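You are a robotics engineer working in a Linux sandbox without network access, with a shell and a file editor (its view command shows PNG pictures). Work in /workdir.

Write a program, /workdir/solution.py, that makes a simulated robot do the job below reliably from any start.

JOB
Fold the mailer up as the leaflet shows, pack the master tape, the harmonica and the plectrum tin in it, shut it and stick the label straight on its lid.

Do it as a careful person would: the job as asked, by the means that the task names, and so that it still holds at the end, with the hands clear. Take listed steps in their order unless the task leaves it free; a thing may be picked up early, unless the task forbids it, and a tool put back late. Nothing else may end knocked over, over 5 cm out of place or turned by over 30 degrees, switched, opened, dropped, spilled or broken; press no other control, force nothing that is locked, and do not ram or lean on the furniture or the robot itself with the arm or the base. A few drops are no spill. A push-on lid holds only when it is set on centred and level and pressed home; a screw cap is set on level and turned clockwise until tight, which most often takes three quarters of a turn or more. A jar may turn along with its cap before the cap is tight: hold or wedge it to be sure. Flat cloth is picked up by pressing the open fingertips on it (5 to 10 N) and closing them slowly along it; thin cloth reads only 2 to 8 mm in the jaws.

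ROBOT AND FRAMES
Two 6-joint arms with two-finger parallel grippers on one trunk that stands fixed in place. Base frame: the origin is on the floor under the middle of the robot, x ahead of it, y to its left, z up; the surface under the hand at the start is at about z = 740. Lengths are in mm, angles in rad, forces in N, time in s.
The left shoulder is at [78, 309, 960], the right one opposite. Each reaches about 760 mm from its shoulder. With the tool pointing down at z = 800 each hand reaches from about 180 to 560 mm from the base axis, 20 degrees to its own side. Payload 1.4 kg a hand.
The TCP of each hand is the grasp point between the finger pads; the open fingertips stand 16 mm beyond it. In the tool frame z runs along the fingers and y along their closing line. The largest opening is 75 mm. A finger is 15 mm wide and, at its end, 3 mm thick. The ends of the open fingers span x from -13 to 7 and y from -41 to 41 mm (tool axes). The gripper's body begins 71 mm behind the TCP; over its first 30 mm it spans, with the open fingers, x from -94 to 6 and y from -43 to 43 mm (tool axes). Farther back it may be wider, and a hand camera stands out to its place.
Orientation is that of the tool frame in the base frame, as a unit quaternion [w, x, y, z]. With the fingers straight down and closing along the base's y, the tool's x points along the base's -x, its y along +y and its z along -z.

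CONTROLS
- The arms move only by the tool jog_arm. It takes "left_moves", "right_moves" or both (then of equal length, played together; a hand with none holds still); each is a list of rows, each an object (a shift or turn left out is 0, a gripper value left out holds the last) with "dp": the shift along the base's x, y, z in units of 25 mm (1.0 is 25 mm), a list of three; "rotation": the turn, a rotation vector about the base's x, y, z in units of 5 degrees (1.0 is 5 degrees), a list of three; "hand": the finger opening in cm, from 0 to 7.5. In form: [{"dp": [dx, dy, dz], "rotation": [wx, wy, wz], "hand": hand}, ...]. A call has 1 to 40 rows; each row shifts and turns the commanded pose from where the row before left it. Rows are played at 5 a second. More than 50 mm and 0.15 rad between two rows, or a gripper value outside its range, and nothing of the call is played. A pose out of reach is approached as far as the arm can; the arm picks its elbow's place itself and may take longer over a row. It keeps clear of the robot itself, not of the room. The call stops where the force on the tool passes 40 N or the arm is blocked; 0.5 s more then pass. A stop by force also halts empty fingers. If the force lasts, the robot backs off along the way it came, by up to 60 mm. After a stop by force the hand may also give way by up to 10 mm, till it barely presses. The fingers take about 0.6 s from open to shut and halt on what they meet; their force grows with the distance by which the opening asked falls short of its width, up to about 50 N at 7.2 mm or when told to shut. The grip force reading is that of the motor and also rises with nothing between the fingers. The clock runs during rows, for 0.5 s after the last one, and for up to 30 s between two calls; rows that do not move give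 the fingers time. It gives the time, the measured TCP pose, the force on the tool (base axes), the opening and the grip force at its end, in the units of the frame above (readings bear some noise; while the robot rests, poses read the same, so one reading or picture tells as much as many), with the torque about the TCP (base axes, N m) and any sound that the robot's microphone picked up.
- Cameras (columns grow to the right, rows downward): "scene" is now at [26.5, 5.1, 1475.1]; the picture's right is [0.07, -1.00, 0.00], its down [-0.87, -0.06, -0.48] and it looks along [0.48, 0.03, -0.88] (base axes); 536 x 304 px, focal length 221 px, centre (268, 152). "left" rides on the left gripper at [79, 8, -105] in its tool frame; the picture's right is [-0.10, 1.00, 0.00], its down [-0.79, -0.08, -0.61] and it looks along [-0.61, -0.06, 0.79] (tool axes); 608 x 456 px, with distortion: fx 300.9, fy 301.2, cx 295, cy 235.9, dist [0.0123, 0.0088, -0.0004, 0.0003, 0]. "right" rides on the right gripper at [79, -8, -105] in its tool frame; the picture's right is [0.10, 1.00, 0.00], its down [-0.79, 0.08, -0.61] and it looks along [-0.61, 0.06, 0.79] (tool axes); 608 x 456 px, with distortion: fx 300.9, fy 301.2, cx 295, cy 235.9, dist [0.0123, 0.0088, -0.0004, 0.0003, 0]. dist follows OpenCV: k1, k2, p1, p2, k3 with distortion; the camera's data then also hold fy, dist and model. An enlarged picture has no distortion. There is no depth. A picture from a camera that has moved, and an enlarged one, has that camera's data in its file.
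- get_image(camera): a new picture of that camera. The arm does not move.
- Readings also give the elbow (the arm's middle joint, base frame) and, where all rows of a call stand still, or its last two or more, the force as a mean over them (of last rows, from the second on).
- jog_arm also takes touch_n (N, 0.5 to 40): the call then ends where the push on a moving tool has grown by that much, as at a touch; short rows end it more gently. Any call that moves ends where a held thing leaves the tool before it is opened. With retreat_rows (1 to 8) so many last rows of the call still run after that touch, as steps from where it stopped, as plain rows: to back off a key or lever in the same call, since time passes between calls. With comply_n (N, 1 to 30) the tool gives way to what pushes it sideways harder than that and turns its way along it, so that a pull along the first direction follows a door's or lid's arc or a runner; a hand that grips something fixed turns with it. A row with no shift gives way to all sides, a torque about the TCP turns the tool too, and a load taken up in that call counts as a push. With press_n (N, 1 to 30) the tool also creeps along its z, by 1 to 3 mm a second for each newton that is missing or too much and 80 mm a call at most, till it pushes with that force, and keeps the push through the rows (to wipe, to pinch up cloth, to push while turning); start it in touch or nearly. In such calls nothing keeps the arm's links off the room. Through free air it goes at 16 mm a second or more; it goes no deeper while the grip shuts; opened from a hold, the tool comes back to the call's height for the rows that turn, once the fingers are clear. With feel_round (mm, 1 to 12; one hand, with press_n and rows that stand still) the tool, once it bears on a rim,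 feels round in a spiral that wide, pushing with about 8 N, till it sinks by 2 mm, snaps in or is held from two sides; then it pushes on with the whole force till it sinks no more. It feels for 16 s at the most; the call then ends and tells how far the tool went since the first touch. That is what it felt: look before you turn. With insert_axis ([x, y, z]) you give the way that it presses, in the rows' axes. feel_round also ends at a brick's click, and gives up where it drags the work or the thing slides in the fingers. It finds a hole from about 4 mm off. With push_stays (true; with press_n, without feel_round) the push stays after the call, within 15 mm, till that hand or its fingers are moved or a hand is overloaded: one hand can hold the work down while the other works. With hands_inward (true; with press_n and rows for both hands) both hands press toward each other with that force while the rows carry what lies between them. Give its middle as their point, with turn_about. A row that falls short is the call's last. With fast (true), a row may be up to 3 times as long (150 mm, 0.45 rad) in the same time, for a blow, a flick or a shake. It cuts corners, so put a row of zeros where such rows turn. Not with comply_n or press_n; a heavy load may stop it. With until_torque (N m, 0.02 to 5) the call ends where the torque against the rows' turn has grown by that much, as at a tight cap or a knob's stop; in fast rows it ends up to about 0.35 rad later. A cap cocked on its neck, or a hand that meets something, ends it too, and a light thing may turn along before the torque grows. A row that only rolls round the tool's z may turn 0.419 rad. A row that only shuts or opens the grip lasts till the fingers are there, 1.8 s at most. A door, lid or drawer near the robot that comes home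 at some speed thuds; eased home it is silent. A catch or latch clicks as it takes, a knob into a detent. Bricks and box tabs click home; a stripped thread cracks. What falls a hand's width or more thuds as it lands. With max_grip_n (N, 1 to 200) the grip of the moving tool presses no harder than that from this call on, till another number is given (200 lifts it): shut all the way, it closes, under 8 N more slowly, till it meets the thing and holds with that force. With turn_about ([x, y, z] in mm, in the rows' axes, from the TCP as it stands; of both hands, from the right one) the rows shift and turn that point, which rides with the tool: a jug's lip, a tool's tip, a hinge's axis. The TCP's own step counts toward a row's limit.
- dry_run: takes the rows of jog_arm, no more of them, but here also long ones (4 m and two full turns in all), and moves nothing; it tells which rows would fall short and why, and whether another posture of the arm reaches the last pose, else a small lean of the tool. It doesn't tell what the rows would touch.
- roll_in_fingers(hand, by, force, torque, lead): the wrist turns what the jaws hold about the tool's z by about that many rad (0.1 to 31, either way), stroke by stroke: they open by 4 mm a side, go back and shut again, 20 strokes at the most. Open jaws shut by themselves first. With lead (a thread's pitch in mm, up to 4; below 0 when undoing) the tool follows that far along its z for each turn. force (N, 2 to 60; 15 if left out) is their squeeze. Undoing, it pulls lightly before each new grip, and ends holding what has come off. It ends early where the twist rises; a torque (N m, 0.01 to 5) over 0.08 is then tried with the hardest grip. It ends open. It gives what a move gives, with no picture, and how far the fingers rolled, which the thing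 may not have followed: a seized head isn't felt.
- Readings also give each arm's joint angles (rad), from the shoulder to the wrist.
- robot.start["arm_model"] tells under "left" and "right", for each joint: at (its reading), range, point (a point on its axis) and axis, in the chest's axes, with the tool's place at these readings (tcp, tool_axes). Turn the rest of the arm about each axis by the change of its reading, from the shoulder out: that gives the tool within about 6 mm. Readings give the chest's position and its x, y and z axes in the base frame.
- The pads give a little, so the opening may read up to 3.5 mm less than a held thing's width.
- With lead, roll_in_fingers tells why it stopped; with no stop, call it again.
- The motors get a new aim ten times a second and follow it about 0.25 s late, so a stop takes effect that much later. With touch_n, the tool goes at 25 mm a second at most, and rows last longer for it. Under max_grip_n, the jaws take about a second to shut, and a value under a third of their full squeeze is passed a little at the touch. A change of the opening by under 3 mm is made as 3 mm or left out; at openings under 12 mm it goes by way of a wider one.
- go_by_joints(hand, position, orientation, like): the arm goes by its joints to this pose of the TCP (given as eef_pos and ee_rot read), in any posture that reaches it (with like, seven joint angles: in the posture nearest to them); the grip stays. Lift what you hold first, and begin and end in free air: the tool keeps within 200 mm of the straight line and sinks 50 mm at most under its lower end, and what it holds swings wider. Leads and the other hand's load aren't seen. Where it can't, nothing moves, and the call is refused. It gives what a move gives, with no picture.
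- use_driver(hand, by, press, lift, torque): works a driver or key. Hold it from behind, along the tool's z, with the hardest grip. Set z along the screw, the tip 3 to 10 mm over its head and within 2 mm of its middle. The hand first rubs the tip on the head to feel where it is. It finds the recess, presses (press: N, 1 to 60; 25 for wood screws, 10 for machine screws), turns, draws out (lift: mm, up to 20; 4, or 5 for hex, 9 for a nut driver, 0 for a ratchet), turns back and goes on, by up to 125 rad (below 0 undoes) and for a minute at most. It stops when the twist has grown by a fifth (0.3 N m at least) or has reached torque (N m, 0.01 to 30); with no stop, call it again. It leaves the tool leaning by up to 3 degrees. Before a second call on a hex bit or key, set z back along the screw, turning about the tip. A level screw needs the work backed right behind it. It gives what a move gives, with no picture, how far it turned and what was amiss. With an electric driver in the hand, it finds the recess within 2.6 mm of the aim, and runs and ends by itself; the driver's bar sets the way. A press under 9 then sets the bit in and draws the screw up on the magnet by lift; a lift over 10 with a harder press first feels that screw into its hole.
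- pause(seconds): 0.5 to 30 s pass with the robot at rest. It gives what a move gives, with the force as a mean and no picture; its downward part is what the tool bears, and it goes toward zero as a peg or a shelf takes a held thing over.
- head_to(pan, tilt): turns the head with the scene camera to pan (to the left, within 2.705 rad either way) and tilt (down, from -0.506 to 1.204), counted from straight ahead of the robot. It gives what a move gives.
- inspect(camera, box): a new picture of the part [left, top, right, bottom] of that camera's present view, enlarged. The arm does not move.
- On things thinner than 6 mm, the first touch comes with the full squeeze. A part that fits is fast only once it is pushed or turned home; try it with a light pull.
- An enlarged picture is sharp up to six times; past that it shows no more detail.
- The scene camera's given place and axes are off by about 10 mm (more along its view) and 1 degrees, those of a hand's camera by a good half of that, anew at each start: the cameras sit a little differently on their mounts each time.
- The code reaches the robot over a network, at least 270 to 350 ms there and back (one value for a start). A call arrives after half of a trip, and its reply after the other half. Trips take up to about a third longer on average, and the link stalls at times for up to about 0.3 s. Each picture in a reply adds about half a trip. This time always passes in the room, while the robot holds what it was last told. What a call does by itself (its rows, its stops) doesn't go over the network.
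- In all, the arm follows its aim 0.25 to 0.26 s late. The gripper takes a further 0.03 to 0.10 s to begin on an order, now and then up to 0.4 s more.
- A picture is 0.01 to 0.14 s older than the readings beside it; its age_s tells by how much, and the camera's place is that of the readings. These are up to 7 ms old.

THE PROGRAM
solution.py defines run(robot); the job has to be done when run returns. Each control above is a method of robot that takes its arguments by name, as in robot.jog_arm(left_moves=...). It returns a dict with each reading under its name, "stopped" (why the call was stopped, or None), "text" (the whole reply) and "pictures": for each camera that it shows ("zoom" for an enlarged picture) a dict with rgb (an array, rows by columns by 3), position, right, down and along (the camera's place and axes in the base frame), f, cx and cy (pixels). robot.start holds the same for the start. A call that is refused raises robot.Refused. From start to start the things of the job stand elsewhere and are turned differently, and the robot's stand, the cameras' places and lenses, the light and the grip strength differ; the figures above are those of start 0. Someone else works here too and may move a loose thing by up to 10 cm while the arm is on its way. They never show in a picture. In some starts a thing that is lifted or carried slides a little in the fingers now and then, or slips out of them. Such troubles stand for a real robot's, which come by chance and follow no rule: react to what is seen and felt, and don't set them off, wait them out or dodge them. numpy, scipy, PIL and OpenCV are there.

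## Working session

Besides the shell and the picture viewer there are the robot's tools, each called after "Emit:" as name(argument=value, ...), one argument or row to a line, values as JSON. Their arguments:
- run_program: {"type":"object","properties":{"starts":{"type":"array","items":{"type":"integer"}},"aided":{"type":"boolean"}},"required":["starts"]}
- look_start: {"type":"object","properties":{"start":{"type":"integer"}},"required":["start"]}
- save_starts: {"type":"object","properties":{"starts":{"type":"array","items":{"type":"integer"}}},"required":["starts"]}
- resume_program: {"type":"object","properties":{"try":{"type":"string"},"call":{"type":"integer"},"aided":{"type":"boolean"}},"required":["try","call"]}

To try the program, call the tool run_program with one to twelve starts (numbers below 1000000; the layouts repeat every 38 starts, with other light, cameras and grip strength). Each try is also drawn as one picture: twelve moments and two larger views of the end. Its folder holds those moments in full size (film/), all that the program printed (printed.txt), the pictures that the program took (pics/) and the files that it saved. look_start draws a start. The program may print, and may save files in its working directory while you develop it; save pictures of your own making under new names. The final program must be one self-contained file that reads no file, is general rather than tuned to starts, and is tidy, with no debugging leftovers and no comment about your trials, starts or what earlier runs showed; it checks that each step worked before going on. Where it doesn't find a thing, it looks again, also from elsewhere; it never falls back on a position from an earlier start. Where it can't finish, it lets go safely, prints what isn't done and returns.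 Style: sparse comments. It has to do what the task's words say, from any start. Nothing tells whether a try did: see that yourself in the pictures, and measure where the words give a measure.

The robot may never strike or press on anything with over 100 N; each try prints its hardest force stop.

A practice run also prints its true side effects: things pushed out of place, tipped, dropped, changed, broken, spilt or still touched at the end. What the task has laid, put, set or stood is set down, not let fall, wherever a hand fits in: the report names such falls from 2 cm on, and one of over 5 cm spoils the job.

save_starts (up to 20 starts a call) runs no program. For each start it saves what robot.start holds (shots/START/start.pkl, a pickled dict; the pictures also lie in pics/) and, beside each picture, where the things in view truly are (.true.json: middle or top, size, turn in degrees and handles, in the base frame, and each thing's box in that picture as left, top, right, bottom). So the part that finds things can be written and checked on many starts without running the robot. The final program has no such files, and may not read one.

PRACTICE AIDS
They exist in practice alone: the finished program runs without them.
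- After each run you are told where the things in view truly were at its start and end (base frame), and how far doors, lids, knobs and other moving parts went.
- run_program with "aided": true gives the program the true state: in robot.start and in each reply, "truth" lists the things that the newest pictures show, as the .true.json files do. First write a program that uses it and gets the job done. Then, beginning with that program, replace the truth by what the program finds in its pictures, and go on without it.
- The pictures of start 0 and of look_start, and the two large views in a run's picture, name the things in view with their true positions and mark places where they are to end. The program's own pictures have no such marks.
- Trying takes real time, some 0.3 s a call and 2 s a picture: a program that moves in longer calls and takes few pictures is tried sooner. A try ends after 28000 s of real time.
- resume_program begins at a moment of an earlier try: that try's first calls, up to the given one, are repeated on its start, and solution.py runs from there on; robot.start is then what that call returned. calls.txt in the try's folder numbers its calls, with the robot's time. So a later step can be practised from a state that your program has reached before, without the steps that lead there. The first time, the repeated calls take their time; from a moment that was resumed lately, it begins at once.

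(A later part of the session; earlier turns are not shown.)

```bash
cd /workdir && cat task.py lid.py
```

```text
from cal import *

ROLL = [(22, 52, 40, 1), (45, 48, 74, 1), (70, 37, 74, 1.5), (90, 28, 68, 2), (112, 17, 58, 2), (135, 10, 46, 2), (158, 4, 29, 1), (178, 0, 11, 0)]


def hold(rig, a, T, force=16):
    rig.move({a: raised(T, 14)}, speed=20)
    rig.move({a: [T, T]}, push={a: [DOWN * 0, DOWN * force]}, speed=6, rest=1)


def let_go(rig, a, *then):
    rig.move({a: [a.aim, raised(a.aim, 8), *then]}, push={a: [DOWN * 2, DOWN * 0]}, speed=20)


def flap_normal(F, angle):
    return F[:3, :3] @ polar(angle + 90, 1)


def over_edge(F, way, reach, y):
    return placed(F, (reach + 10, y, 70), flap_axes(9, -10, 7, way), EDGE * (1, way, 1))


def get_under(rig, a, F, way, reach, y, angle):
    """Press a fingertip against the edge of a flat flap, then twist it: friction lifts the flap and the tip's corner gets under it."""
    tip, inward = EDGE * (1, way, 1), -F[:3, 0]

    def at(x, z, lean, twist=-10, spin=7):
        return placed(F, (x, y, z), flap_axes(lean, twist, spin, way), tip)

    def felt():
        x, _, z = apply(inv(F) @ a.at, tip)
        return np.hypot(x, z), z
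    if angle > 10:
        return rig.move({a: at(reach + 5, 25, 42, 25, 2)}, speed=15)
    for lean, low in ((13, -3), (9, -1.5), (16, -3), (11, -5), (5, -3), (13, -1.5)):
        rig.move({a: at(reach + 11, 16, lean)}, speed=20)
        rig.move({a: [at(reach + 9, z, lean) for z in (8, low)]}, push={a: [0 * UP, DOWN]}, speed=5)
        rig.move({a: at(reach - 3, low, lean)}, push={a: 3 * inward + 1.5 * DOWN}, rest=1)
        r, table = felt()
        if abs(r - reach) < 10 and abs(table) < 7:
            rig.move({a: at(r, table, lean)}, push={a: 5.5 * inward + 1.5 * DOWN}, rest=1)
            r, table = felt()
            steps = [(3, lean, 2, 7), (6.5, lean, 16, 7), (10.5, lean, 30, 5), (13.5, 19, 30, 2), (17.5, 28, 28, 2)]
            rig.move({a: [at(np.sqrt(r * r - z * z), table + z, *turns) for z, *turns in steps]}, push={a: 5.5 * inward}, speed=6, spin=6)
            log('under', r - reach, table, felt()[0] - r, rig.angles())
            if felt()[0] > r - 9:
                return rig.move({a: at(np.sqrt(r * r - 32 * 32), 32, 42, 25, 2)}, push={a: 4.5 * inward}, speed=6, spin=6)
        else:
            log('no edge', r - reach, table)
        rig.move({a: [raised(a.aim, 6), at(reach + 15, 35, lean)]}, push={a: 0 * UP}, speed=15)
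    raise Failed('a flap could not be lifted')


def sweep(rig, a, F, way, steps, **options):
    """Push a flap round its crease; a step is (angle, radius, place along the crease, lean, twist, force)."""
    poses = [placed(F, polar(angle, r, y, 2), flap_axes(lean, twist, 0, way)) for angle, r, y, lean, twist, _ in steps]
    rig.move({a: poses}, push={a: [flap_normal(F, s[0]) * s[5] for s in steps]}, **options)
    log('sweep', steps[-1], rig.angles())


def fold_back_wall(rig, m):
    L, R = rig.arms
    F = crease(m.T, 0, 56.5, 90)
    rest = tip_pose(apply(m.T, (0, -12, 2)), hand_axes(L, 55))
    go(rig, m, L, raised(rest, 70), 0)
    go(rig, m, R, over_edge(F, 1, 245, 5), 0)
    confirm(rig, m)
    hold(rig, L, rest, 18)
    get_under(rig, R, F, 1, 245, 5, m.angles.get('back', 0))
    sweep(rig, R, F, 1, [(14, 234, 5, 58, 22, 0), (24, 228, 5, 68, 20, 0), (36, 220, 5, 70, 15, 1), (50, 212, 5, 72, 15, 1), (63, 200, 5, 72, 15, 1)], speed=16)
    sweep(rig, R, F, 1, [(63, 130, 5, 72, 15, 1), (66, 62, 5, 68, 15, 3), (90, 60, 5, 56, 15, 5), (115, 60, 5, 48, 15, 7), (141, 60, 5, 42, 15, 10)], speed=12, rest=85)
    sweep(rig, R, F, 1, [(115, 60, 5, 48, 15, 3), (90, 60, 5, 56, 15, 0), (60, 70, 5, 62, 15, 0), (40, 140, 5, 55, 15, 0)], speed=15)
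    let_go(rig, L, raised(rest, 70))
    m.angles['back'] = 84


def fold_front_wall(rig, m):
    """Rock the blank back by its standing lid to get a finger under the front wall, then fold that."""
    L, R = rig.arms
    F, B = crease(m.T, 0, -56.5, -90), crease(m.T, 0, 56.5, 90)
    rest = tip_pose(apply(m.T, (35, 13, 2)), hand_axes(R, 3, 24))

    def lid(turned, r=220):
        return placed(B, polar(m.angles['back'] + turned, r, -25, -3), flap_axes(4, 22, 0, 1))

    def edge(r, z, lean=18):
        return placed(F, (r, -28, z), flap_axes(lean, 20, 0, -1))
    go(rig, m, L, edge(84, 50), 0)
    go(rig, m, R, lid(9, 270), 0)
    confirm(rig, m)
    rig.move({R: lid(9), L: edge(84, 9)}, speed=20)
    rig.move({R: lid(-33)}, speed=10, rest=2)
    log('rocked', rig.angles()); rig.zoom(m.points())
    rig.move({L: edge(55, 9, 36)}, speed=10, spin=5)
    rig.move({R: [lid(0), lid(9, 270)]}, speed=12)
    m.angles['back'] -= 14
    go(rig, m, R, pose(m.T[:3, :3] @ (10, -22, 60)) @ rest)
    hold(rig, R, rest, 14)
    log('held', rig.angles())
    sweep(rig, L, F, -1, [(22, 57, -28, 46, 20, 2), (45, 57, -25, 52, 20, 3), (65, 56, -22, 52, 10, 3.5), (90, 56, -22, 53, 0, 4), (115, 56, -22, 54, 0, 6), (141, 56, -22, 55, 0, 10)], speed=10, rest=85)
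    sweep(rig, L, F, -1, [(115, 56, -22, 54, 0, 3), (90, 56, -22, 50, 0, 0), (60, 70, -22, 40, 0, 0), (60, 130, -22, 25, 0, 0)], speed=15)
    m.angles['front'] = 82
    stand_by(rig, m, L)
    let_go(rig, R, pose(m.T[:3, :3] @ (20, -5, 95)) @ rest)


def check_pinch(a, name):
    if not .8 < a.opening < 7:
        raise Failed('the %s hand missed the %s' % (a.hand, name))


def carry(rig, m, path):
    """Slide the mailer along by its front wall."""
    R = rig.right
    F = crease(m.T, 0, -56.5, -90)
    grasp = inv(m.T) @ placed(F, polar(m.angles['front'], 44, 40), flap_axes(3, 26, 0, -1))
    above = pose(-45 * grasp[:3, 2]) @ grasp
    go(rig, m, R, m.T @ above, 40, rest=1)
    confirm(rig, m)
    rig.move({R: m.T @ grasp}, speed=12, rest=1)
    rig.grip(R, 0, 3)
    log('pinch', R.opening, rig.angles())
    check_pinch(R, 'front wall')
    rig.move({R: [B @ grasp for B in path]}, speed=15, spin=5, rest=1)
    m.T = path[-1]
    rig.grip(R, 36, 2)
    rig.move({R: m.T @ above})


def side_frame(m, a):
    """The crease of the side wall on this arm's side; y runs toward the lid on the right, toward the front on the left."""
    return crease(m.T, -83.3 * a.side, 0, 90 + 90 * a.side)


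def fold_ear(rig, m, a, end):
    F, way = side_frame(m, a), -a.side
    wall = m.angles['back' if end > 0 else 'front']
    root = 56.5 + 18 / np.tan(np.radians(wall))

    def at(angle, r=37, behind=3):
        x, _, y = polar(angle, r, 0, behind)
        turns = ((53, 53, 50, 48), (15, 17, 27, 34), (0, -3, -17, -26)) if end > 0 else ((55,) * 4, (11, 18, 18, 5), (0,) * 4)
        lean, twist, spin = (np.interp(angle, (0, 60, 115, 154), v) for v in turns)
        return placed(F, (x - 3.3, (root - y) * end * way, 17), flap_axes(lean, twist, spin, way), (6 if end > 0 else np.interp(angle, (60, 120), (-4, 6)), 0, 16))

    def push(angle, force):
        x, _, y = polar(angle + 90, force)
        return F[:3, :3] @ (x, -y * end * way, 0)
    clear = 16 if end > 0 else 24
    go(rig, m, a, raised(at(0, 85, clear), 25), 0)
    rig.move({a: [at(0, 70, clear), at(0, 39, clear - 6)]}, speed=15)
    steps = [(0, 0), (20, 1), (45, 1.6), (70, 1.8), (95, 2), (120, 2.2), (154, 2.3)]
    rig.move({a: [at(angle) for angle, _ in steps]}, push={a: [push(*s) for s in steps]}, speed=9, rest=20)
    log('ear', rig.angles())
    rig.move({a: [at(120), at(95), at(70), raised(at(30, 80, 0), 15)]}, push={a: [push(120, 1), push(95, 0)]}, speed=15)


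def fold_ears(rig, m, a):
    for end, name in ((-1, 'fear'), (1, 'bear')):
        if name + a.hand[0].upper() not in m.angles:
            fold_ear(rig, m, a, end)
            m.angles[name + a.hand[0].upper()] = 82


def front_grasp(m, a, back=0):
    angle = m.angles['front']
    return backed(placed(crease(m.T, 0, -56.5, -90), polar(angle, 46, -30 * a.side), flap_axes(min(90 - angle, 3), 42, 0, a.side)), back)


def hold_front(rig, m, a, force):
    """Pinch the front wall, hold it upright and press the mailer on the table by it."""
    go(rig, m, a, front_grasp(m, a, 55), 36, rest=1)
    confirm(rig, m)
    rig.move({a: front_grasp(m, a)}, speed=12, rest=1)
    rig.grip(a, 0, 3)
    check_pinch(a, 'front wall')
    m.angles['front'] = 88
    rig.move({a: front_grasp(m, a)}, push={a: DOWN * force}, speed=4, rest=1)
    log('front pinch', a.opening, rig.angles())


def release(rig, a, opening, back):
    rig.move({}, push={a: 0 * UP}, grip={a: opening}, rest=2)
    rig.move({a: backed(a.aim, back)}, speed=20)


def side_wall(a, *angles):
    return {name + a.hand[0].upper(): angle for name, angle in zip(('outer', 'top', 'inner', 'fear', 'bear'), angles)}


def side_angles(m, a):
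    return [m.angles.get(name, 0) for name in side_wall(a, 0, 0, 0)]


def roll_side_wall(rig, m, a):
    """Stand the wall up, then let one finger roll its inner half over while the other backs the outer half."""
    F, way, (outer, top, inner) = side_frame(m, a), -a.side, side_angles(m, a)
    y, m.clicks = -14 * way, rig.clicks

    def jaws(angle, lean, opening, _):
        ridge = polar(90, 71) + polar(90 + angle / 2, 6.8)
        return placed(F, ridge + polar(90 + angle, 50, y, 1.5), flap_axes(lean, 25, 0, way), (1, way * opening / 2, 16))
    steps = ROLL
    if top + inner < 40:
        go(rig, m, a, over_edge(F, way, 145.4, 0), 0)
        get_under(rig, a, F, way, 145.4, 0, outer)
        sweep(rig, a, F, way, [(28, 134, 0, 58, 24, .5), (48, 128, y, 62, 22, .8), (70, 124, y, 60, 22, 1), (90, 121, y, 54, 25, 1)], speed=14)
    else:
        steps = steps[2:]
        go(rig, m, a, pose(100 * F[:3, 0]) @ jaws(*steps[0]), 74)
    rig.move({a: [jaws(*s) for s in steps]}, grip={a: [s[2] for s in steps]}, push={a: [DOWN * s[3] for s in steps]}, speed=7, spin=4)
    log('rolled', a.opening, rig.angles())
    rig.grip(a, 0, 4)
    log('squeezed', a.opening, rig.angles())
    if a.opening < 5:
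        raise Failed('the %s wall is not in the jaws' % a.hand)


def astride(m, a, z, lean=0):
    """The jaws over this arm's side wall, tilted so that the gripper's rail comes down on its top."""
    return placed(side_frame(m, a), (-3.4, -16 * a.side, z), flap_axes(lean, 41, 0, -a.side), (6, 0, 16))


def latch_side_wall(rig, m, a):
    """Squeeze the wall together, then press its top flat and rock the hand until both tabs have clicked."""
    def latched():
        return rig.clicks >= m.clicks + 2
    for _ in range(3):
        rig.grip(a, 25, 2)
        rig.move({a: astride(m, a, 22)}, push={a: 0 * UP}, speed=8, rest=1)
        rig.grip(a, 0, 4)
        log('again', a.opening, rig.angles())
        rig.grip(a, 0, 2, max_grip_n=3)
        a.contact = RAIL
        rig.move({a: astride(m, a, 14)}, push={a: DOWN * 6}, speed=5)
        for lean in (0, -4, -8, -8) * 4:
            rig.move({a: astride(m, a, 9, lean)}, push={a: DOWN * 18}, speed=5, rest=3)
            log('latch', lean, a.opening, rig.clicks - m.clicks, rig.angles())
            if latched():
                break
        rig.move({a: astride(m, a, 9)}, push={a: DOWN * 12}, grip={a: 0}, rest=3, max_grip_n=200)
        if latched():
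            m.angles.update(side_wall(a, 90, 90, 90, 90, 90), front=87, back=86)
            m.latched.append(a.hand)
            m.doubts = []
            return
    raise Failed('the %s wall did not click home' % a.hand)


def make_side_wall(rig, m, a):
    outer, top, _ = side_angles(m, a)
    m.doubts = [side_wall(a, *angles) for angles in ((0, 0, 0), (40, 0, 0), (48, 0, 75), (52, 35, 70), (90, 90, 90))]
    if min(outer, top) < 60:
        roll_side_wall(rig, m, a)
    else:
        take_wall(rig, m, a)
    latch_side_wall(rig, m, a)


def over_wall(m, a):
    return pose(m.T[:3, :3] @ (0, -55, 90)) @ astride(m, a, 14)


def take_wall(rig, m, a):
    go(rig, m, a, over_wall(m, a), 34, rest=1)
    confirm(rig, m)
    rig.move({a: astride(m, a, 14)}, speed=12, rest=1)
    rig.grip(a, 0, 4)
    a.contact = RAIL


def leave_wall(rig, m, a):
    rig.move({a: astride(m, a, 14)}, push={a: 0 * UP}, speed=8)
    a.contact = TIP
    rig.grip(a, 34, 2)
    rig.move({a: over_wall(m, a)}, speed=20)


def shift_by_wall(rig, m, a, goal):
    if a.contact is not RAIL:
        take_wall(rig, m, a)
    rig.move({a: astride(m, a, 11)}, push={a: 0 * UP})
    m.T = goal
    rig.move({a: astride(m, a, 11)}, speed=12, spin=4)
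    rig.move({a: astride(m, a, 9)}, push={a: DOWN * 13}, rest=1)


def straighten_back(rig, m, a, x=-10):
    """Push the back wall upright from behind."""
    F, way = side_frame(m, a), -a.side

    def at(angle, x=x, lean=76, twist=7):
        y, _, z = polar(angle, 48, 0, 1.5)
        return placed(F, (x, (56.5 + y) * way, z), flap_axes(lean, twist, 4, way), (6, 0, 16))
    start = m.angles['back'] - 21
    go(rig, m, a, at(start, 45, 62, 16), 0)
    rig.move({a: [at(start, 15), at(start), at(80), at(94)]}, push={a: [0 * UP, 0 * UP, -m.T[:3, 1], -2.5 * m.T[:3, 1]]}, speed=8, rest=8)
    log('straight', rig.angles())
    rig.move({a: [at(85), at(76), at(68)]}, push={a: [-m.T[:3, 1], 0 * UP]}, speed=4)
    rig.move({a: [at(68, 15), at(68, 45, 62, 16)]}, speed=15)
    m.angles['back'] = 83
    log('straight', rig.angles())
from task import *


def lid_frame(m):
    """At the lid's hinge: x to the right, y along the lid, z toward its inner side."""
    return m.T @ panel_poses(m.angles)['lid'] @ pose((0, 127.2, .5))


def lid_grasp(m, back=0):
    way = np.array([np.cos(np.radians(25)), -np.sin(np.radians(25)), 0])
    return placed(lid_frame(m), np.array([-55, 48, 0]) - back * way, tool_axes(way, (0, -1, 0)))


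def pinch_lid(rig, m):
    L = rig.left
    go(rig, m, L, lid_grasp(m, 95), 45, rest=1)
    confirm(rig, m)
    rig.move({L: lid_grasp(m)}, speed=15, rest=1)
    rig.grip(L, 0, 4)
    log('lid pinch', L.opening, rig.angles())
    check_pinch(L, 'lid')


def fold_tuck(rig, m):
    L, R = rig.arms
    F = lid_frame(m) @ pose((0, 110, 0))

    def at(angle, r=52, behind=2, x=25):
        y, _, z = polar(angle, r, 0, behind)
        return tip_pose(apply(F, (x, y, z)), hand_axes(R, np.interp(angle, (0, 90), (45, 30)), np.interp(angle, (0, 45, 90, 130), (4, 4, 20, 45)), 20), (6, 0, 16))

    def push(angle, force):
        y, _, z = polar(angle + 90, force)
        return F[:3, :3] @ (0, y, z)
    go(rig, m, R, at(0, 58, 15, 105), 0)
    rig.move({R: at(0, 52, 14)}, speed=15)
    steps = [(0, 0), (14, 3), (30, 5), (48, 5), (68, 4), (88, 4), (106, 4)]
    rig.lead(R, [(at(angle), push(angle, force)) for angle, force in steps], L, speed=9)
    rig.move({R: R.aim}, rest=15)
    log('tuck', rig.angles())
    rig.move({R: [at(85), at(60), at(45), at(35, 80, 20)]}, push={R: [push(85, 1), 0 * UP], L: 0 * UP}, speed=15)
    m.angles['tuck'] = 61
    log('tuck', rig.angles())


def fold_wing(rig, m, a, give):
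    """Fold a wing in; its crease gives forward by up to so many mm."""
    way, other = -a.side, rig.arms[a is rig.left]

    def at(angle, r=44, behind=2, u=62):
        lean, twist, spin = (np.interp(angle, (0, 30, 60, 115, 154), v) for v in ((64, 64, 62, 62, 66), (14, 36, 34, 30, 34), (0, 0, -3, -17, -26)))
        x, _, z = polar(angle, r, 0, behind + max(0, twist - angle) * .4)
        F = lid_frame(m) @ pose((0, 0, give * np.interp(angle, (0, 25, 95, 125, 155), (0, .85, 1, .3, -.8))))
        return tip_pose(apply(F, ((72.3 + x) * way, u, z)), side_frame(m, a)[:3, :3] @ flap_axes(lean, twist, spin, way), (6, 0, 16))

    def push(angle, force):
        x, _, z = polar(angle + 82, force)
        return lid_frame(m)[:3, :3] @ (x * way, 0, z)
    go(rig, m, a, at(0, 95, 12, 80), 0)
    rig.move({a: [at(0, 80, 12, 70), at(0, 44, 8)]}, speed=15)
    steps = [(0, 0), (12, 1.5), (28, 2.5), (45, 3), (70, 3.5), (95, 3.5), (120, 3.5), (140, 3.5), (156, 3.5)]
    brace = other.push
    rig.move({a: [at(angle) for angle, _ in steps]}, push={a: [push(*s) for s in steps], other: [brace - .7 * push(*s) for s in steps]}, speed=8, rest=20)
    log('wing', rig.angles())
    rig.move({a: [at(120), at(95), at(70), at(30, 90, 0, 70)]}, push={a: [push(120, 1), 0 * UP], other: brace}, speed=15)
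    m.angles['wing' + a.hand[0].upper()] = 85
    log('wing', rig.angles())


def hold_wall_top(rig, m, a):
    """One fingertip presses on the side wall's top; the other, against its outer face, keeps it on the rim."""
    def at(x, z):
        return placed(side_frame(m, a), (x, 8 * a.side, z), flap_axes(50, 5, 0, -a.side), (1, -a.side * 4.5, 16))
    go(rig, m, a, at(25, 90), 9, rest=1)
    confirm(rig, m)
    rig.move({a: [at(10, 73), at(-5, 73)]}, speed=6, rest=1)
    rig.move({a: at(-5, 71)}, push={a: DOWN * 18}, rest=1)
    log('top', rig.angles())


def shut_lid(rig, m):
    """With the jaws over the lid's front edge, one finger brings the lid down and the other steers the tuck flap in."""
    L = rig.left

    def point(angle, r, behind=0.):
        z, _, y = polar(angle, r, 0, behind)
        return np.array([0, -y, z])

    def jaws(tip, lean, y):
        return placed(m.T, tip + (5, 58, 72.5), rx(np.radians(lean)) @ ry(-.7) @ tool_axes(DOWN, (-1, 0, 0)), (5, y, 16))

    def on_tuck(lid, tuck, lean, r, on_flap, on_lid=0):
        return jaws(point(lid, 110) + point(lid + tuck, r, 2), lean, -24), m.T[:3, :3] @ (point(lid + tuck + 90, on_flap) + point(lid + 90, on_lid))

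    def on_lid(lid, u, lean, force):
        return jaws(point(lid, u, 2), lean, 24), m.T[:3, :3] @ point(lid + 90, force)
    steps = [on_tuck(0, 38, 22, 35, 0), on_tuck(0, 61, 16, 33, 0), on_tuck(5, 72, 10, 33, .8), on_tuck(9, 86, 5, 33, 2), on_tuck(8, 97, 0, 33, 2.7), on_tuck(7, 106, 0, 35, 3),
             on_tuck(15, 109, 2, 40, 2.8, 1.5), on_tuck(22, 111, 4, 41, 2.8, 2.5), on_tuck(30, 112, 7, 41, 2.8, 2.8), on_tuck(38, 113, 10, 41, 2.8, 3), on_tuck(45, 114, 14, 40, 2.8, 3),
             on_tuck(52, 114, 17, 39, 2.8, 3), on_tuck(59, 114, 20, 37, 2.8, 3), on_tuck(66, 114, 24, 35, 2.8, 3), on_tuck(71, 114, 26, 33, 2.8, 3)]
    go(rig, m, L, pose(m.T[:3, :3] @ (-20, 0, 20)) @ steps[0][0], 48)
    rig.lead(L, steps, speed=8, spin=4)
    steps = [on_lid(73, 76, 12, 3.5), on_lid(81, 82, 3, 4), on_lid(90, 88, -3, 6)]
    for T, push in steps:
        rig.move({L: T}, push={L: push}, speed=8, spin=4)
        log(apply(L.at, TIP) - apply(L.aim, TIP), rig.angles())
    rig.move({}, push={L: DOWN * 9}, rest=15); log(rig.angles())
    m.angles.update(lid=90, tuck=88, wingL=90, wingR=90)
    let_go(rig, L, raised(L.aim, 70)); log(rig.angles())
```

```bash
cd /workdir && cat pack.py label.py
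```

```text
from lid import *

CORNER = np.array([6, 0, 16.])
LYING = TABLE + 12


def grasp_of(thing):
    """The hand in the frame of a thing that it holds across its width."""
    lean = 15 if thing is HARMONICA else 35
    return tip_pose((0, 0, 1.5 - thing.size[2] / 2), ry(-np.radians(lean)) @ tool_axes(DOWN, (-1, 0, 0)), CORNER)


def round_tray(rig, m):
    return np.vstack([m.cloud(), obstacles(rig, 'tray')])


def facing(rig, tree, thing, T):
    """The room for taking a thing, and its frame, end for end if that suits the hand better."""
    def room(T):
        G = T @ grasp_of(thing)
        return min(ROOM, *(room_at(tree, rig.right, P, thing.size[1] + 20) for P in (G, backed(G, 75), raised(G, 45))))
    return max(((room(F), F) for F in (T, T @ level(0, 0, 180, 0))), key=lambda o: o[0] + (o[1][:2, 0] @ unit(T[:2, 3] - (60, -300))))


def pull_tray(rig, m, grasp, goal):
    R, start = rig.right, rig.tray
    go(rig, m, R, backed(start @ grasp, 50), 22)
    rig.move({R: [backed(start @ grasp, 15), start @ grasp]}, push={R: [0 * UP, DOWN]}, speed=9, rest=1)
    rig.grip(R, 0, 3)
    check_pinch(R, 'rim of the tray')
    if rig.tray_home is None:
        rig.tray_home = start
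    rig.move({R: goal @ grasp}, speed=10, spin=3, rest=2)
    note_tray(rig, goal)
    rig.grip(R, 18, 2)
    rig.move({R: backed(goal @ grasp, 50)}, push={R: 0 * UP}, speed=15)


def plan_tray(rig, m, goals, things=()):
    """To which of the (cost, pose) goals the tray should go for these things on it to be in reach, and how to hold it on the way."""
    start = rig.tray

    def work(rig, m, grasp, goal):
        outline = apply(goal, filled(corners(TRAY)))
        if len(goals) > 1:
            rig.note(min(on_table(rig, goal[:3, 3]) - 50, outline[:, 0].min() - 160, rig.tree.query(outline)[0].min()))
        for thing, T in things:
            rig.note(facing(rig, rig.tree, thing, goal @ inv(start) @ T)[0])
        pull_tray(rig, m, grasp, goal)
    grasps = [(lean / 8, tip_pose((0, 147.5 * end, -2.5), rz(turn) @ ry(-np.radians(lean)) @ tool_axes(DOWN, (-1, 0, 0)), CORNER))
              for end, turn, lean in product((-1, 1), (0, np.pi), (0, 25))]
    options = [(a + b, (grasp, goal)) for (a, grasp), (b, goal) in product(grasps, goals)]
    return choose(rig, m, work, options, round_tray(rig, m))


def tray_shifts(rig, xs, ys, best=(0, 0)):
    return [(np.hypot(x - best[0], y - best[1]) / 15, pose((x, y, 0)) @ rig.tray) for x, y in product(xs, ys)]


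def within_reach(rig, m, thing, T):
    """The thing's frame for taking it; the tray is pulled first if the hand has no room where it lies."""
    room, T = facing(rig, cKDTree(round_tray(rig, m)), thing, T)
    log('reach', thing.name, room)
    if room < 12 and np.all(np.abs(apply(inv(rig.tray), T[:3, 3])[:2]) < (70, 150)):
        (grasp, goal), better = plan_tray(rig, m, tray_shifts(rig, range(-180, 121, 20), range(-90, 121, 30)), [(thing, T)])
        log('tray', (goal - rig.tray)[:2, 3], better)
        if better > room + 3:
            T = goal @ inv(rig.tray) @ T
            pull_tray(rig, m, grasp, goal)
            return facing(rig, cKDTree(round_tray(rig, m)), thing, T)[1]
    return T


def pick(rig, m, thing, T):
    R, grasp = rig.right, grasp_of(thing)
    for _ in range(4):
        T = within_reach(rig, m, thing, T)
        go(rig, m, R, backed(T @ grasp, 75), 75, rest=1)
        seen, found = spot(masked(rig.look('right'), m), thing, LYING, T[:3, 3], 130, expected=True)
        seen = seen @ level(0, 0, 180 * (seen[:3, 0] @ T[:3, 0] < 0), 0)
        shift, T = gap(seen, T), seen
        log('item', np.array(shift), rig.truth.get(thing.name, {}).get('centre'))
        if not found:
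            raise Failed('the %s is no longer where it was' % thing.name)
        if shift[0] < 18 and shift[1] < 12:
            break
    rig.move({R: [backed(T @ grasp, 45), backed(T @ grasp, 25)]}, grip={R: min(75, thing.size[1] + 26)}, speed=15)
    rig.move({R: T @ grasp}, speed=8, rest=1)
    rig.grip(R, 0, 6, max_grip_n=25)
    check_grip(R, thing)
    R.load, R.source = apply(inv(grasp), filled(corners(thing))), R.aim
    rig.move({R: [raised(T @ grasp, z) for z in (12, 45)]}, speed=12, rest=1)
    log('grip', R.opening)
    check_grip(R, thing)


def check_grip(a, thing):
    if a.opening < 10:
        raise Failed('the %s is not in the hand' % thing.name)


def put_in(rig, m, thing):
    """Lower the thing into the middle of the mailer until it rests on what is there."""
    R, height = rig.right, sum(t.size[2] for t in m.contents)
    place = level(0, 3, 90, 3 + height + thing.size[2] / 2)
    if thing is HARMONICA:
        place = level(0, 4, 180, 6 + height + thing.size[2] / 2) @ pose((0, 0, 0), rot((1, 0, 0), -15))

    def at(z, y=0):
        return m.T @ pose((0, y, z)) @ place @ grasp_of(thing)
    above = 88 - height
    go(rig, m, R, at(above + 10, -25), rest=1)
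    check_grip(R, thing)
    confirm(rig, m)
    rig.move({R: [at(above), at(25)]}, speed=12, rest=1)
    for z in range(0, -height - 15, -4):
        rig.move({R: at(z)}, speed=6, rest=1)
        log('down', z, R.at[2, 3] - R.aim[2, 3], R.opening, [rig.truth.get(thing.name, {}).get(k) for k in ('centre', 'yaw', 'tilt', 'foot_top_z')])
        if R.at[2, 3] - R.aim[2, 3] > 4:
            break
    check_grip(R, thing)
    R.load = R.load[:0]
    rig.move({R: at(z + 3)}, grip={R: R.opening + 10}, rest=3, max_grip_n=200)
    rig.move({R: [at(20), at(above), at(above + 10, -25)]}, speed=14)


def shows_inside(rig, m, thing):
    """How well the thing matches what the head sees in the mailer."""
    view = rig.zoom(apply(m.T, block((-85, 85), (-58, 58), (0, 72))))
    height = sum(t.size[2] for t in m.contents) + thing.size[2] / 2
    T, match = search(view, thing._replace(inside=dict(thing.inside, teal=-.5), ring=thing.inside if thing is HARMONICA else {}), TABLE + height, m.T[:3, 3], 45)
    log('inside', thing.name, (inv(m.T) @ T)[:3, 3], yaw_of(inv(m.T) @ T), match)
    return match
from pack import *


def bent(angle):
    """The label's near end, turned up about the feeder's lip."""
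    return pose((0, -15, 0), rx(-np.radians(angle))) @ pose((0, 15, 0))


def label_grasp(slant, flip):
    """The hand in the frame of the label's near end."""
    return tip_pose((0, -30, 0), rz(np.radians(slant)) @ tool_axes((0, 1, 0), (flip, 0, 0)))


def label_place(box):
    return box @ level(21, -1, 0, 71)


def confirm_label(rig, m):
    if not isinstance(rig, Rehearsal):
        points = apply(rig.label, filled(block((-24, 24), (-37, 37), (0, 0)), 4))
        view = masked(rig.zoom(points), m)
        uv = view.project(points)
        white = view.sample(view.weighed(white=1), uv, 0)[view.sample(view.hidden, uv, 0) == 0]
        log('label shows', len(white) / len(uv), white.sum() / max(len(white), 1))
        if white.sum() < .6 * len(white) - .05 * len(uv):
            raise Failed('the label is no longer where it was')


def take_label(rig, m, grasp, pitch):
    L = rig.left

    def at(y, z):
        return rig.label @ pose((0, y, z)) @ bent(pitch) @ grasp
    go(rig, m, L, at(-35, -2), 40, rest=1)
    confirm_label(rig, m)
    rig.move({L: [at(-15, -2), at(2, -2)]}, speed=7, rest=1)
    rig.move({L: at(0, 0)}, grip={L: 0}, rest=4)
    rig.move({L: [at(0, 12), at(8, 36), at(8, 75), at(-20, 100)]}, speed=7)
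    L.load, L.source = apply(inv(grasp) @ bent(8), filled(corners(LABEL))), at(0, 2)


def plan_label(rig, m):
    """How to hold the label, and how steeply at the feeder and at the lid."""
    def work(rig, m, grasp, up, down):
        take_label(rig, m, grasp, up)
        rig.move({rig.left: [label_place(m.T) @ pose((0, y, z)) @ bent(down) @ grasp for y, z in ((15, 65), (2, 13), (-35, 9), (-55, 35))]})
    options = [(abs(slant) / 8 + abs(up - 25) / 3 + abs(down - 25) / 3, (label_grasp(slant, flip), up, down))
               for slant, flip, up, down in product(range(-50, 31, 5), (-1, 1), (15, 25, 35, 45), (20, 25, 35))]
    plan, room = choose(rig, m, work, options, np.vstack([m.cloud(), obstacles(rig, 'feeder')]))
    log('label plan', plan[0][:3, 2], plan[0][0, 0], plan[1:], room)
    return plan


def lay_label(rig, m, grasp, pitch):
    L, R = rig.arms
    touch = 75 * np.sin(np.radians(pitch + 7))

    def at(y, z):
        return label_place(m.T) @ pose((0, y, z)) @ bent(pitch) @ grasp
    ahead = 75 - 75 * np.cos(np.radians(pitch + 7))
    go(rig, m, L, at(ahead, touch + 20), rest=1)
    for _ in range(2):
        view = rig.zoom(apply(label_place(m.T), block((-70, 70), (-70, 70), (0, 60))), 0)
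        held = L.at @ inv(grasp)
        T, share = fit_block(view, LABEL, lambda x: held @ level(*x[:3], 0) @ bent(8 + x[3]), (8, 4, 6, 2))
        slip = inv(held) @ T
        log('held label', slip[:3, 3], yaw_of(slip), share, T[:3, 3], yaw_of(T), rig.truth.get('label'))
        if share < .5:
            raise Failed('the label is not in the hand')
        grasp = inv(level(*slip[:2, 3], yaw_of(slip), 0)) @ grasp
        rig.move({L: at(ahead, touch + 20)}, speed=8, rest=1)
    L.load = L.load[:0]
    rig.move({L: [at(ahead, touch), at(ahead * .55, touch * .65), at(2, 13)]}, speed=5, rest=1)
    rest = tip_pose(apply(label_place(m.T), (3, 30, 0)), hand_axes(R, 35, 0, 70))
    go(rig, m, R, raised(rest, 45), 0)
    hold(rig, R, rest, 6)
    rig.move({L: at(2, 16)}, grip={L: 12}, rest=3)
    rig.move({L: [at(-12, 11), at(-35, 9), at(-55, 35)]}, speed=6)
    stand_by(rig, m, L)
    let_go(rig, R, raised(rest, 40))


def press_label(rig, m):
    R = rig.right

    def at(y, z=0):
        return tip_pose(apply(label_place(m.T), (0, y, z)), m.T[:3, :3] @ rz(np.pi / 2) @ hand_axes(R, 0, 15))
    go(rig, m, R, at(30, 40), 28)
    for y in (30, 0, -30):
        hold(rig, R, at(y), 8)
        rig.move({}, rest=4, push={R: R.push})
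        let_go(rig, R, at(y, 14))
    rig.move({R: at(-30, 50)})


def label_on_lid(rig, m):
    T, found = spot(rig.zoom(m.points()), LABEL, TABLE + 72, m.T[:3, 3], 60)
    log('label', (inv(m.T) @ T)[:3, 3], yaw_of(inv(m.T) @ T), found)
    return inv(m.T) @ T if found else None
```

```bash
cd /workdir && cat job.py devrun.py dev.py
```

```text
from label import *
from contextlib import suppress
from functools import partial

HEAD_POSES = ((0, 1.), (.4, .9), (-.4, .9))


def find(rig, m, thing, z, near=None):
    """Look for a thing outside the mailer: near a place, over the whole table with the head turned this way and that, then from the hands."""
    for eye in (None,) * (near is not None) + HEAD_POSES + tuple(rig.arms):
        if eye in rig.arms:
            go(rig, m, eye, viewing_pose((430, 260 * eye.side, TABLE), 330, hand_axes(eye, -10, -20)), 0, rest=1)
            view = masked(rig.look(eye.hand), m)
            near, reach = search(view, thing, z, (430, 260 * eye.side), 300)[0][:3, 3], 30
        else:
            near, reach = (search(masked(rig.turn_head(*eye), m), thing, z, MIDDLE, 550)[0][:3, 3], 30) if eye else (near, 140)
            size = reach + max(thing.size) / 2
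            view = masked(rig.zoom((*near[:2], z) + block((-size, size), (-size, size), (0,)), 4), m)
        if eye in HEAD_POSES[1:]:
            rig.turn_head(*HEAD_POSES[0])
        T, found = spot(view, thing, z, near, reach)
        log('find', [rig.truth.get(thing.name, {}).get(k) for k in ('centre', 'yaw')])
        if found:
            return T
    raise Failed('the %s was not found' % thing.name)


def find_blank(rig, m):
    for head in HEAD_POSES:
        m.T = level(*MIDDLE, 0)
        if seek(rig.turn_head(*head), m, 350, 180) > .4 and calibrate_head(rig, m):
            return rig.turn_head(*HEAD_POSES[0])
    raise Failed('the mailer was not found')


def look_round(rig, m):
    rig.swing({a: park_pose(a) for a in rig.arms}, grip={a: 75 for a in rig.arms}, rest=2)
    survey(rig, find_blank(rig, m))
    log('table', rig.table[1] + MIDDLE, rig.table[2] + MIDDLE, 'leaflet', rig.things['leaflet'][:, 0].min(initial=9e3))
    note_tray(rig, find(rig, m, TRAY, TABLE + 8))
    note_label(rig, find(rig, m, LABEL, TABLE + 75))
    for a in rig.arms:
        sight_fingers(rig, a)
        for _ in range(3):
            if calibrate_arm(rig, m, a) & (locate(rig, m, hands=()) < 6):
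                break
        else:
            raise Failed('the %s hand could not see the blank well enough' % a.hand)


def find_tray(rig, m):
    go(rig, m, rig.right, park_pose(rig.right), 75, rest=1)
    note_tray(rig, find(rig, m, TRAY, TABLE + 8, rig.tray[:3, 3]))


def roomy_place(rig, m, options, *steps):
    """Where the mailer should stand for these steps; if it is cramped there or on the way, the tray is first pulled aside."""
    goal, room = place_for(rig, m, options, *steps)
    tray = cKDTree(rig.things['tray'])
    passing = min(tray.query(Mailer(T, m.angles).cloud())[0].min() for T in slide_path(rig, m, goal))
    log('passing', passing)
    if min(room, passing + 4) > 14 or rig.tray_home is not None:
        return goal, room
    if rig.right.contact is RAIL:
        leave_wall(rig, m, rig.right)
    find_tray(rig, m)
    plan, room = plan_tray(rig, m, tray_shifts(rig, range(-90, 61, 30), range(-130, -69, 20), (0, -130)))
    log('aside', (plan[1] - rig.tray)[:2, 3], room)
    pull_tray(rig, m, *plan)
    find_tray(rig, m)
    return place_for(rig, m, options, *steps)


def bring(rig, m, mover, options, *steps):
    """Move the mailer until there is room round it for these steps."""
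    goal, best = roomy_place(rig, m, options, *steps)
    for _ in range(12):
        shift, turn = gap(m.T, goal)
        if shift < 50 and turn < 9 and (shift < 8 and turn < 3 or place_for(rig, m, [(0, m.T)], *steps)[1] > min(best, 22) - 5):
            return
        mover(rig, m, goal)
    raise Failed('the mailer could not be slid into place')


def check_folds(rig, m, *names):
    """Stand back and see whether these panels stay folded."""
    stand_by(rig, m)
    free = {'back': 8 * ('front' in names), 'lid': 8, **dict.fromkeys(names, 15)}
    locate(rig, m, {n: s for n, s in free.items() if s}, rivals=[{n: 0} for n in names])
    if min(m.angles[n] for n in names) < 45:
        raise Failed('a panel did not stay folded')


def back_wall(rig, m):
    if m.angles.get('back', 0) < 10:
        bring(rig, m, slide_blank, places(408, 71, 179), fold_back_wall)
    fold_back_wall(rig, m)
    check_folds(rig, m, 'back')


def front_wall(rig, m):
    bring(rig, m, slide_by_floor, places(408, 31, 179), fold_front_wall)
    fold_front_wall(rig, m)
    check_folds(rig, m, 'front')


def right_work(rig, m):
    L, R = rig.arms
    hold_front(rig, m, L, 16)
    fold_ears(rig, m, R)
    if side_angles(m, R)[0] < 20:
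        straighten_back(rig, m, R)
    make_side_wall(rig, m, R)
    release(rig, L, 36, 55)
    stand_by(rig, m, L)


def right_wall(rig, m):
    def turn_round(rig, m, goal):
        go(rig, m, rig.left, park_pose(rig.left))
        carry(rig, m, slide_path(rig, m, goal))
        stand_by(rig, m)
        locate(rig, m, dict(back=8, lid=5, front=5), (12, 12, 6))
    if 'right' not in m.latched:
        bring(rig, m, turn_round, places(430, -3, -91), right_work)
        right_work(rig, m)


def left_work(rig, m):
    L = rig.left
    fold_ears(rig, m, L)
    make_side_wall(rig, m, L)
    leave_wall(rig, m, L)


def left_wall(rig, m):
    L, R = rig.arms
    if 'left' not in m.latched:
        shift_by_wall(rig, m, R, roomy_place(rig, m, places(420, -75, -92), left_work)[0])
        locate(rig, m, hands=(), least=.3)
        left_work(rig, m)
        stand_by(rig, m, L)
    m.angles.update(front=88, back=88)
    things = np.vstack([obstacles(rig), tray_solid(rig.tray if rig.tray_home is None else rig.tray_home)])
    shift_by_wall(rig, m, R, place_for(rig, m, places(433, -93, -92), fold_right_flaps, fold_left_wing, shut_mailer, things=things)[0])
    leave_wall(rig, m, R)
    stand_by(rig, m, R)
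    locate(rig, m, dict(lid=8))


def pack_thing(thing, rig, m):
    find_tray(rig, m)
    shows = shows_inside(rig, m, thing)
    if shows < rig.empty.setdefault(thing.name, shows) + .2:
        pick(rig, m, thing, find(rig, m, thing, LYING, rig.tray[:3, 3]))
        put_in(rig, m, thing)
        go(rig, m, rig.right, park_pose(rig.right), 75, rest=1)
        locate(rig, m, hands=('left',))
        if shows_inside(rig, m, thing) < shows + .08:
            raise Failed('the %s does not show in the mailer' % thing.name)
    m.contents.append(thing)


def return_tray(rig, m):
    for _ in range(3):
        if rig.tray_home is None:
            return
        find_tray(rig, m)
        home = rig.tray_home @ level(0, 0, 180 * (rig.tray_home[:3, 0] @ rig.tray[:3, 0] < 0), 0)
        if np.all(np.array(gap(home, rig.tray)) < (20, 10)):
            return stand_by(rig, m)
        pull_tray(rig, m, *plan_tray(rig, m, [(0, home)])[0])
    raise Failed('the tray is not back in its place')


def fold_right_flaps(rig, m):
    L, R = rig.arms
    pinch_lid(rig, m)
    if m.angles.get('tuck', 0) < 45:
        fold_tuck(rig, m)
    if m.angles.get('wingR', 0) < 45:
        fold_wing(rig, m, R, 0)
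    release(rig, L, 45, 95)


def fold_left_wing(rig, m):
    L, R = rig.arms
    hold_front(rig, m, R, 6)
    fold_wing(rig, m, L, 13)
    release(rig, R, 36, 55)


def right_flaps(rig, m):
    stand_by(rig, m)
    locate(rig, m, dict(lid=8))
    fold_right_flaps(rig, m)
    check_folds(rig, m, 'tuck', 'wingR')


def left_flap(rig, m):
    fold_left_wing(rig, m)
    check_folds(rig, m, 'wingL')


def shut_mailer(rig, m):
    R = rig.right
    hold_wall_top(rig, m, R)
    shut_lid(rig, m)
    let_go(rig, R, raised(R.aim, 50))


def shut(rig, m):
    shut_mailer(rig, m)
    stand_by(rig, m)
    locate(rig, m, dict(lid=8), rivals=[dict(lid=72, tuck=103), dict(tuck=62), dict(lid=50, tuck=62), dict(lid=15, tuck=62)])
    if min(m.angles['lid'], m.angles['tuck']) < 80:
        raise Failed('the lid did not stay shut')


def stick_label(rig, m):
    L, R = rig.arms
    if label_on_lid(rig, m) is None:
        go(rig, m, L, park_pose(L), rest=1)
        note_label(rig, find(rig, m, LABEL, TABLE + 75, rig.label[:3, 3]))
        grasp, up, down = plan_label(rig, m)
        take_label(rig, m, grasp, up)
        locate(rig, m, hands=('right',))
        lay_label(rig, m, grasp, down)
    press_label(rig, m)
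    stand_by(rig, m)
    locate(rig, m)
    T = label_on_lid(rig, m)
    if T is None or abs(wrap(yaw_of(T), 180)) > 5:
        raise Failed('the label is not straight on the lid')


STEPS = {'look round': look_round, 'fold the back wall up': back_wall, 'fold the front wall up': front_wall,
         'make the right wall': right_wall, 'make the left wall': left_wall,
         **{'pack the ' + thing.name: partial(pack_thing, thing) for thing in (TAPE, HARMONICA, TIN)}, 'put the tray back': return_tray,
         'fold the tuck flap and the right wing': right_flaps, 'fold the left wing': left_flap, 'shut the lid': shut,
         'stick the label on': stick_label}


def get_clear(rig, m):
    """Put back what a hand carries and draw the hands away, the one that holds the mailer last."""
    for a in (rig.working, rig.arms[rig.working is rig.left]):
        with suppress(Failed):
            if len(a.load) and (a is rig.left or a.opening > 10):
                go(rig, m, a, raised(a.source, 45))
                rig.move({a: a.source}, speed=8, rest=1)
        on_wall = a.contact is RAIL or m.doubts and a is rig.working
        opening = min(a.opening + (60 if on_wall else 25), 75) if len(a.load) or a.opening > .8 else 0
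        a.load, a.contact = a.load[:0], TIP
        with suppress(Failed):
            rig.move({a: a.at}, push={a: 0 * UP}, grip={a: opening}, rest=3, max_grip_n=200)
        with suppress(Failed):
            if cKDTree(np.vstack([m.cloud(), obstacles(rig)])).query(apply(a.at, hand_points(round(a.opening))))[0].min() < 30:
                rig.move({a: raised(backed(a.aim, 55), 25)}, speed=12)
    for a in rig.arms:
        with suppress(Failed):
            stand_by(rig, m, a)


def look_again(rig, m, from_afar):
    for a in rig.arms * from_afar:
        go(rig, m, a, park_pose(a), rest=1)
    locate(rig, m, {name: 10 for doubt in m.doubts for name in doubt}, (15, 15, 6), rivals=m.doubts)
    m.doubts = []


def attempt(rig, m, step):
    for again in range(7):
        try:
            if again and step is not look_round:
                look_again(rig, m, again % 2 == 0)
            step(rig, m)
            return True
        except Failed as trouble:
            print('Trouble:', trouble)
            log('FAILED', trouble, [f'{x.name}:{x.lineno}' for x in __import__('traceback').extract_tb(trouble.__traceback__)[1:]], rig.angles())
            get_clear(rig, m)
    return False


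def run(robot):
    rig, m, left = Rig(robot), Mailer(level(*MIDDLE, 0)), list(STEPS)
    while left and attempt(rig, m, STEPS[left[0]]):
        left.pop(0)
    if 'put the tray back' in left[1:] and attempt(rig, m, return_tray):
        left.remove('put the tray back')
    print('Not done: ' + ', '.join(left) if left else 'The mailer is folded, packed, shut and labelled.')
import sys, traceback
from dev2 import *
import see, room, plan, cal, task, lid, pack, label, job
from job import *
for mod in (see, room, plan, cal, task, lid, pack, label, job): mod.log=log
TAGS='look back front right left tape harmonica tin tray flaps wing shut label'.split()
def main(robot, resume=None, until=None, steps=None, tries=None):
    if resume:
        g,e=DevRig.restore(robot,*resume); m=e['m']; first=TAGS.index(resume[1])+1
    else:
        g=DevRig(robot); m=Mailer(level(*MIDDLE,0)); first=0
    todo=[(f.__name__,f) for f in steps] if steps else list(zip(TAGS,job.STEPS.values()))[first:TAGS.index(until)+1 if until else None]
    try:
        for tag,f in todo:
            log('==',tag)
            if not attempt(g,m,f): log('GAVE UP'); break
            g.checkpoint(tag,m=m)
    except Exception: log('CRASH',traceback.format_exc())
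    finally: g.dump()
def which(robot, cands):
    """pick the (run, tag, ...) whose checkpoint matches robot.start"""
    def miss(c):
        d,_=pickle.load(open(rundir(c[0])+f'/cp_{c[1]}.pkl','rb'))
        return sum(np.abs(np.subtract(d['reply'][k],robot.start[k])).sum() for k in ('time','left_eef_pos','right_eef_pos'))
    return min(cands,key=miss)
import pickle, time, os
from kin import *
np.set_printoptions(precision=1, suppress=True, linewidth=200)
HANDS = ('left', 'right')

def log(*a):
    with open('log.txt', 'a') as f: print(*a, file=f)

def meas(r, h):
    w = r[h + '_ee_rot']
    return pose(r[h + '_eef_pos'], Rot.from_quat([*w[1:], w[0]]).as_matrix())

def between(A, B, t):
    return pose(A[:3, 3] + t * (B[:3, 3] - A[:3, 3]), turn(t * rotvec(B[:3, :3] @ A[:3, :3].T)) @ A[:3, :3])

class Bot:
    def __init__(self, robot):
        self.robot = robot; self.r = robot.start; self.rec = []
        self.cmd = {h: meas(self.r, h) for h in HANDS}
        self.truth = {t['name']: t for t in self.r.get('truth', [])}
    def at(self, h): return meas(self.r, h)
    def q(self, h): return np.delete(self.r[h + '_joint angles'], 2)
    def force(self, h): return np.array(self.r.get(h + '_mean force', self.r[h + '_wrist_force']))
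    def note(self, kind, r, **k):
        self.rec.append(dict(kind=kind, r={a: b for a, b in r.items() if a != 'pictures'}, state={a: b for a, b in self.r.items() if a != 'pictures'}, cmd={h: self.cmd[h].copy() for h in HANDS}, **k))
        for t in r.get('truth', []): self.truth[t['name']] = t
    def save(self): pickle.dump(self.rec, open('rec.pkl', 'wb'))
    def go(self, left=None, right=None, v=30, w=7, gl=None, gr=None, wait=0, **k):
        paths = {h: ([p] if isinstance(p, np.ndarray) else list(p)) for h, p in (('left', left), ('right', right)) if p is not None}
        grip = {'left': gl, 'right': gr}
        for h in HANDS:
            if grip[h] is not None and h not in paths: paths[h] = [self.cmd[h]]
        n = max(len(p) for p in paths.values())
        rows = {h: [] for h in paths}
        for i in range(n):
            goal = {h: p[min(i, len(p) - 1)] for h, p in paths.items()}
            m = max(1, *[int(np.ceil(max(np.linalg.norm(goal[h][:3, 3] - self.cmd[h][:3, 3]) / v, np.degrees(np.linalg.norm(rotvec(goal[h][:3, :3] @ self.cmd[h][:3, :3].T))) / w) - 1e-6)) for h in paths])
            for h in paths:
                A, B = self.cmd[h], goal[h]
                row = dict(dp=((B[:3, 3] - A[:3, 3]) / m / 25).tolist(), rotation=(np.degrees(rotvec(B[:3, :3] @ A[:3, :3].T)) / m / 5).tolist())
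                if grip[h] is not None: row['hand'] = grip[h] / 10
                rows[h] += [row] * m
                self.cmd[h] = B.copy()
        for h in rows: rows[h] += [{}] * wait
        total = len(next(iter(rows.values())))
        for a in range(0, total, 40):
            self.r = self.robot.jog_arm(**{h + '_moves': rows[h][a:a + 40] for h in rows}, **k)
            self.note('go', self.r)
            if self.r['stopped']:
                log('STOPPED', self.r['stopped'])
                for h in rows: self.cmd[h] = self.at(h)
                break
        return self.r
    def show(self, h, tag=''):
        A, C = self.at(h), self.cmd[h]
        log(f"{tag} t={self.r['time']} {h} at {A[:3,3]} err {A[:3,3]-C[:3,3]} rot {np.degrees(rotvec(A[:3,:3]@C[:3,:3].T))} dq {np.degrees(self.q(h)-ik(h,C)[0])} F {self.force(h)} open {self.r[h+'_opening']} gf {self.r[h+'_grip_force']}")
    def pic(self, cam, box=None, tag=''):
        r = self.robot.get_image(camera=cam) if box is None else self.robot.inspect(camera=cam, box=[float(b) for b in box])
        p = next(iter(r['pictures'].values()))
        self.note('pic', r, pic=p, cam=cam, tag=tag)
        return p
    def angles(self):
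        return {n[7:]: t['now'] for n, t in self.truth.items() if 'now' in t}

def look_pose(target, dist, z, x):
    """Tool pose whose camera looks at target from dist."""
    R = tool_axes(z, x)
    return pose(np.array(target) - R @ (np.array([79, 0, -105]) + dist * np.array([-.61, 0, .79])), R)
```

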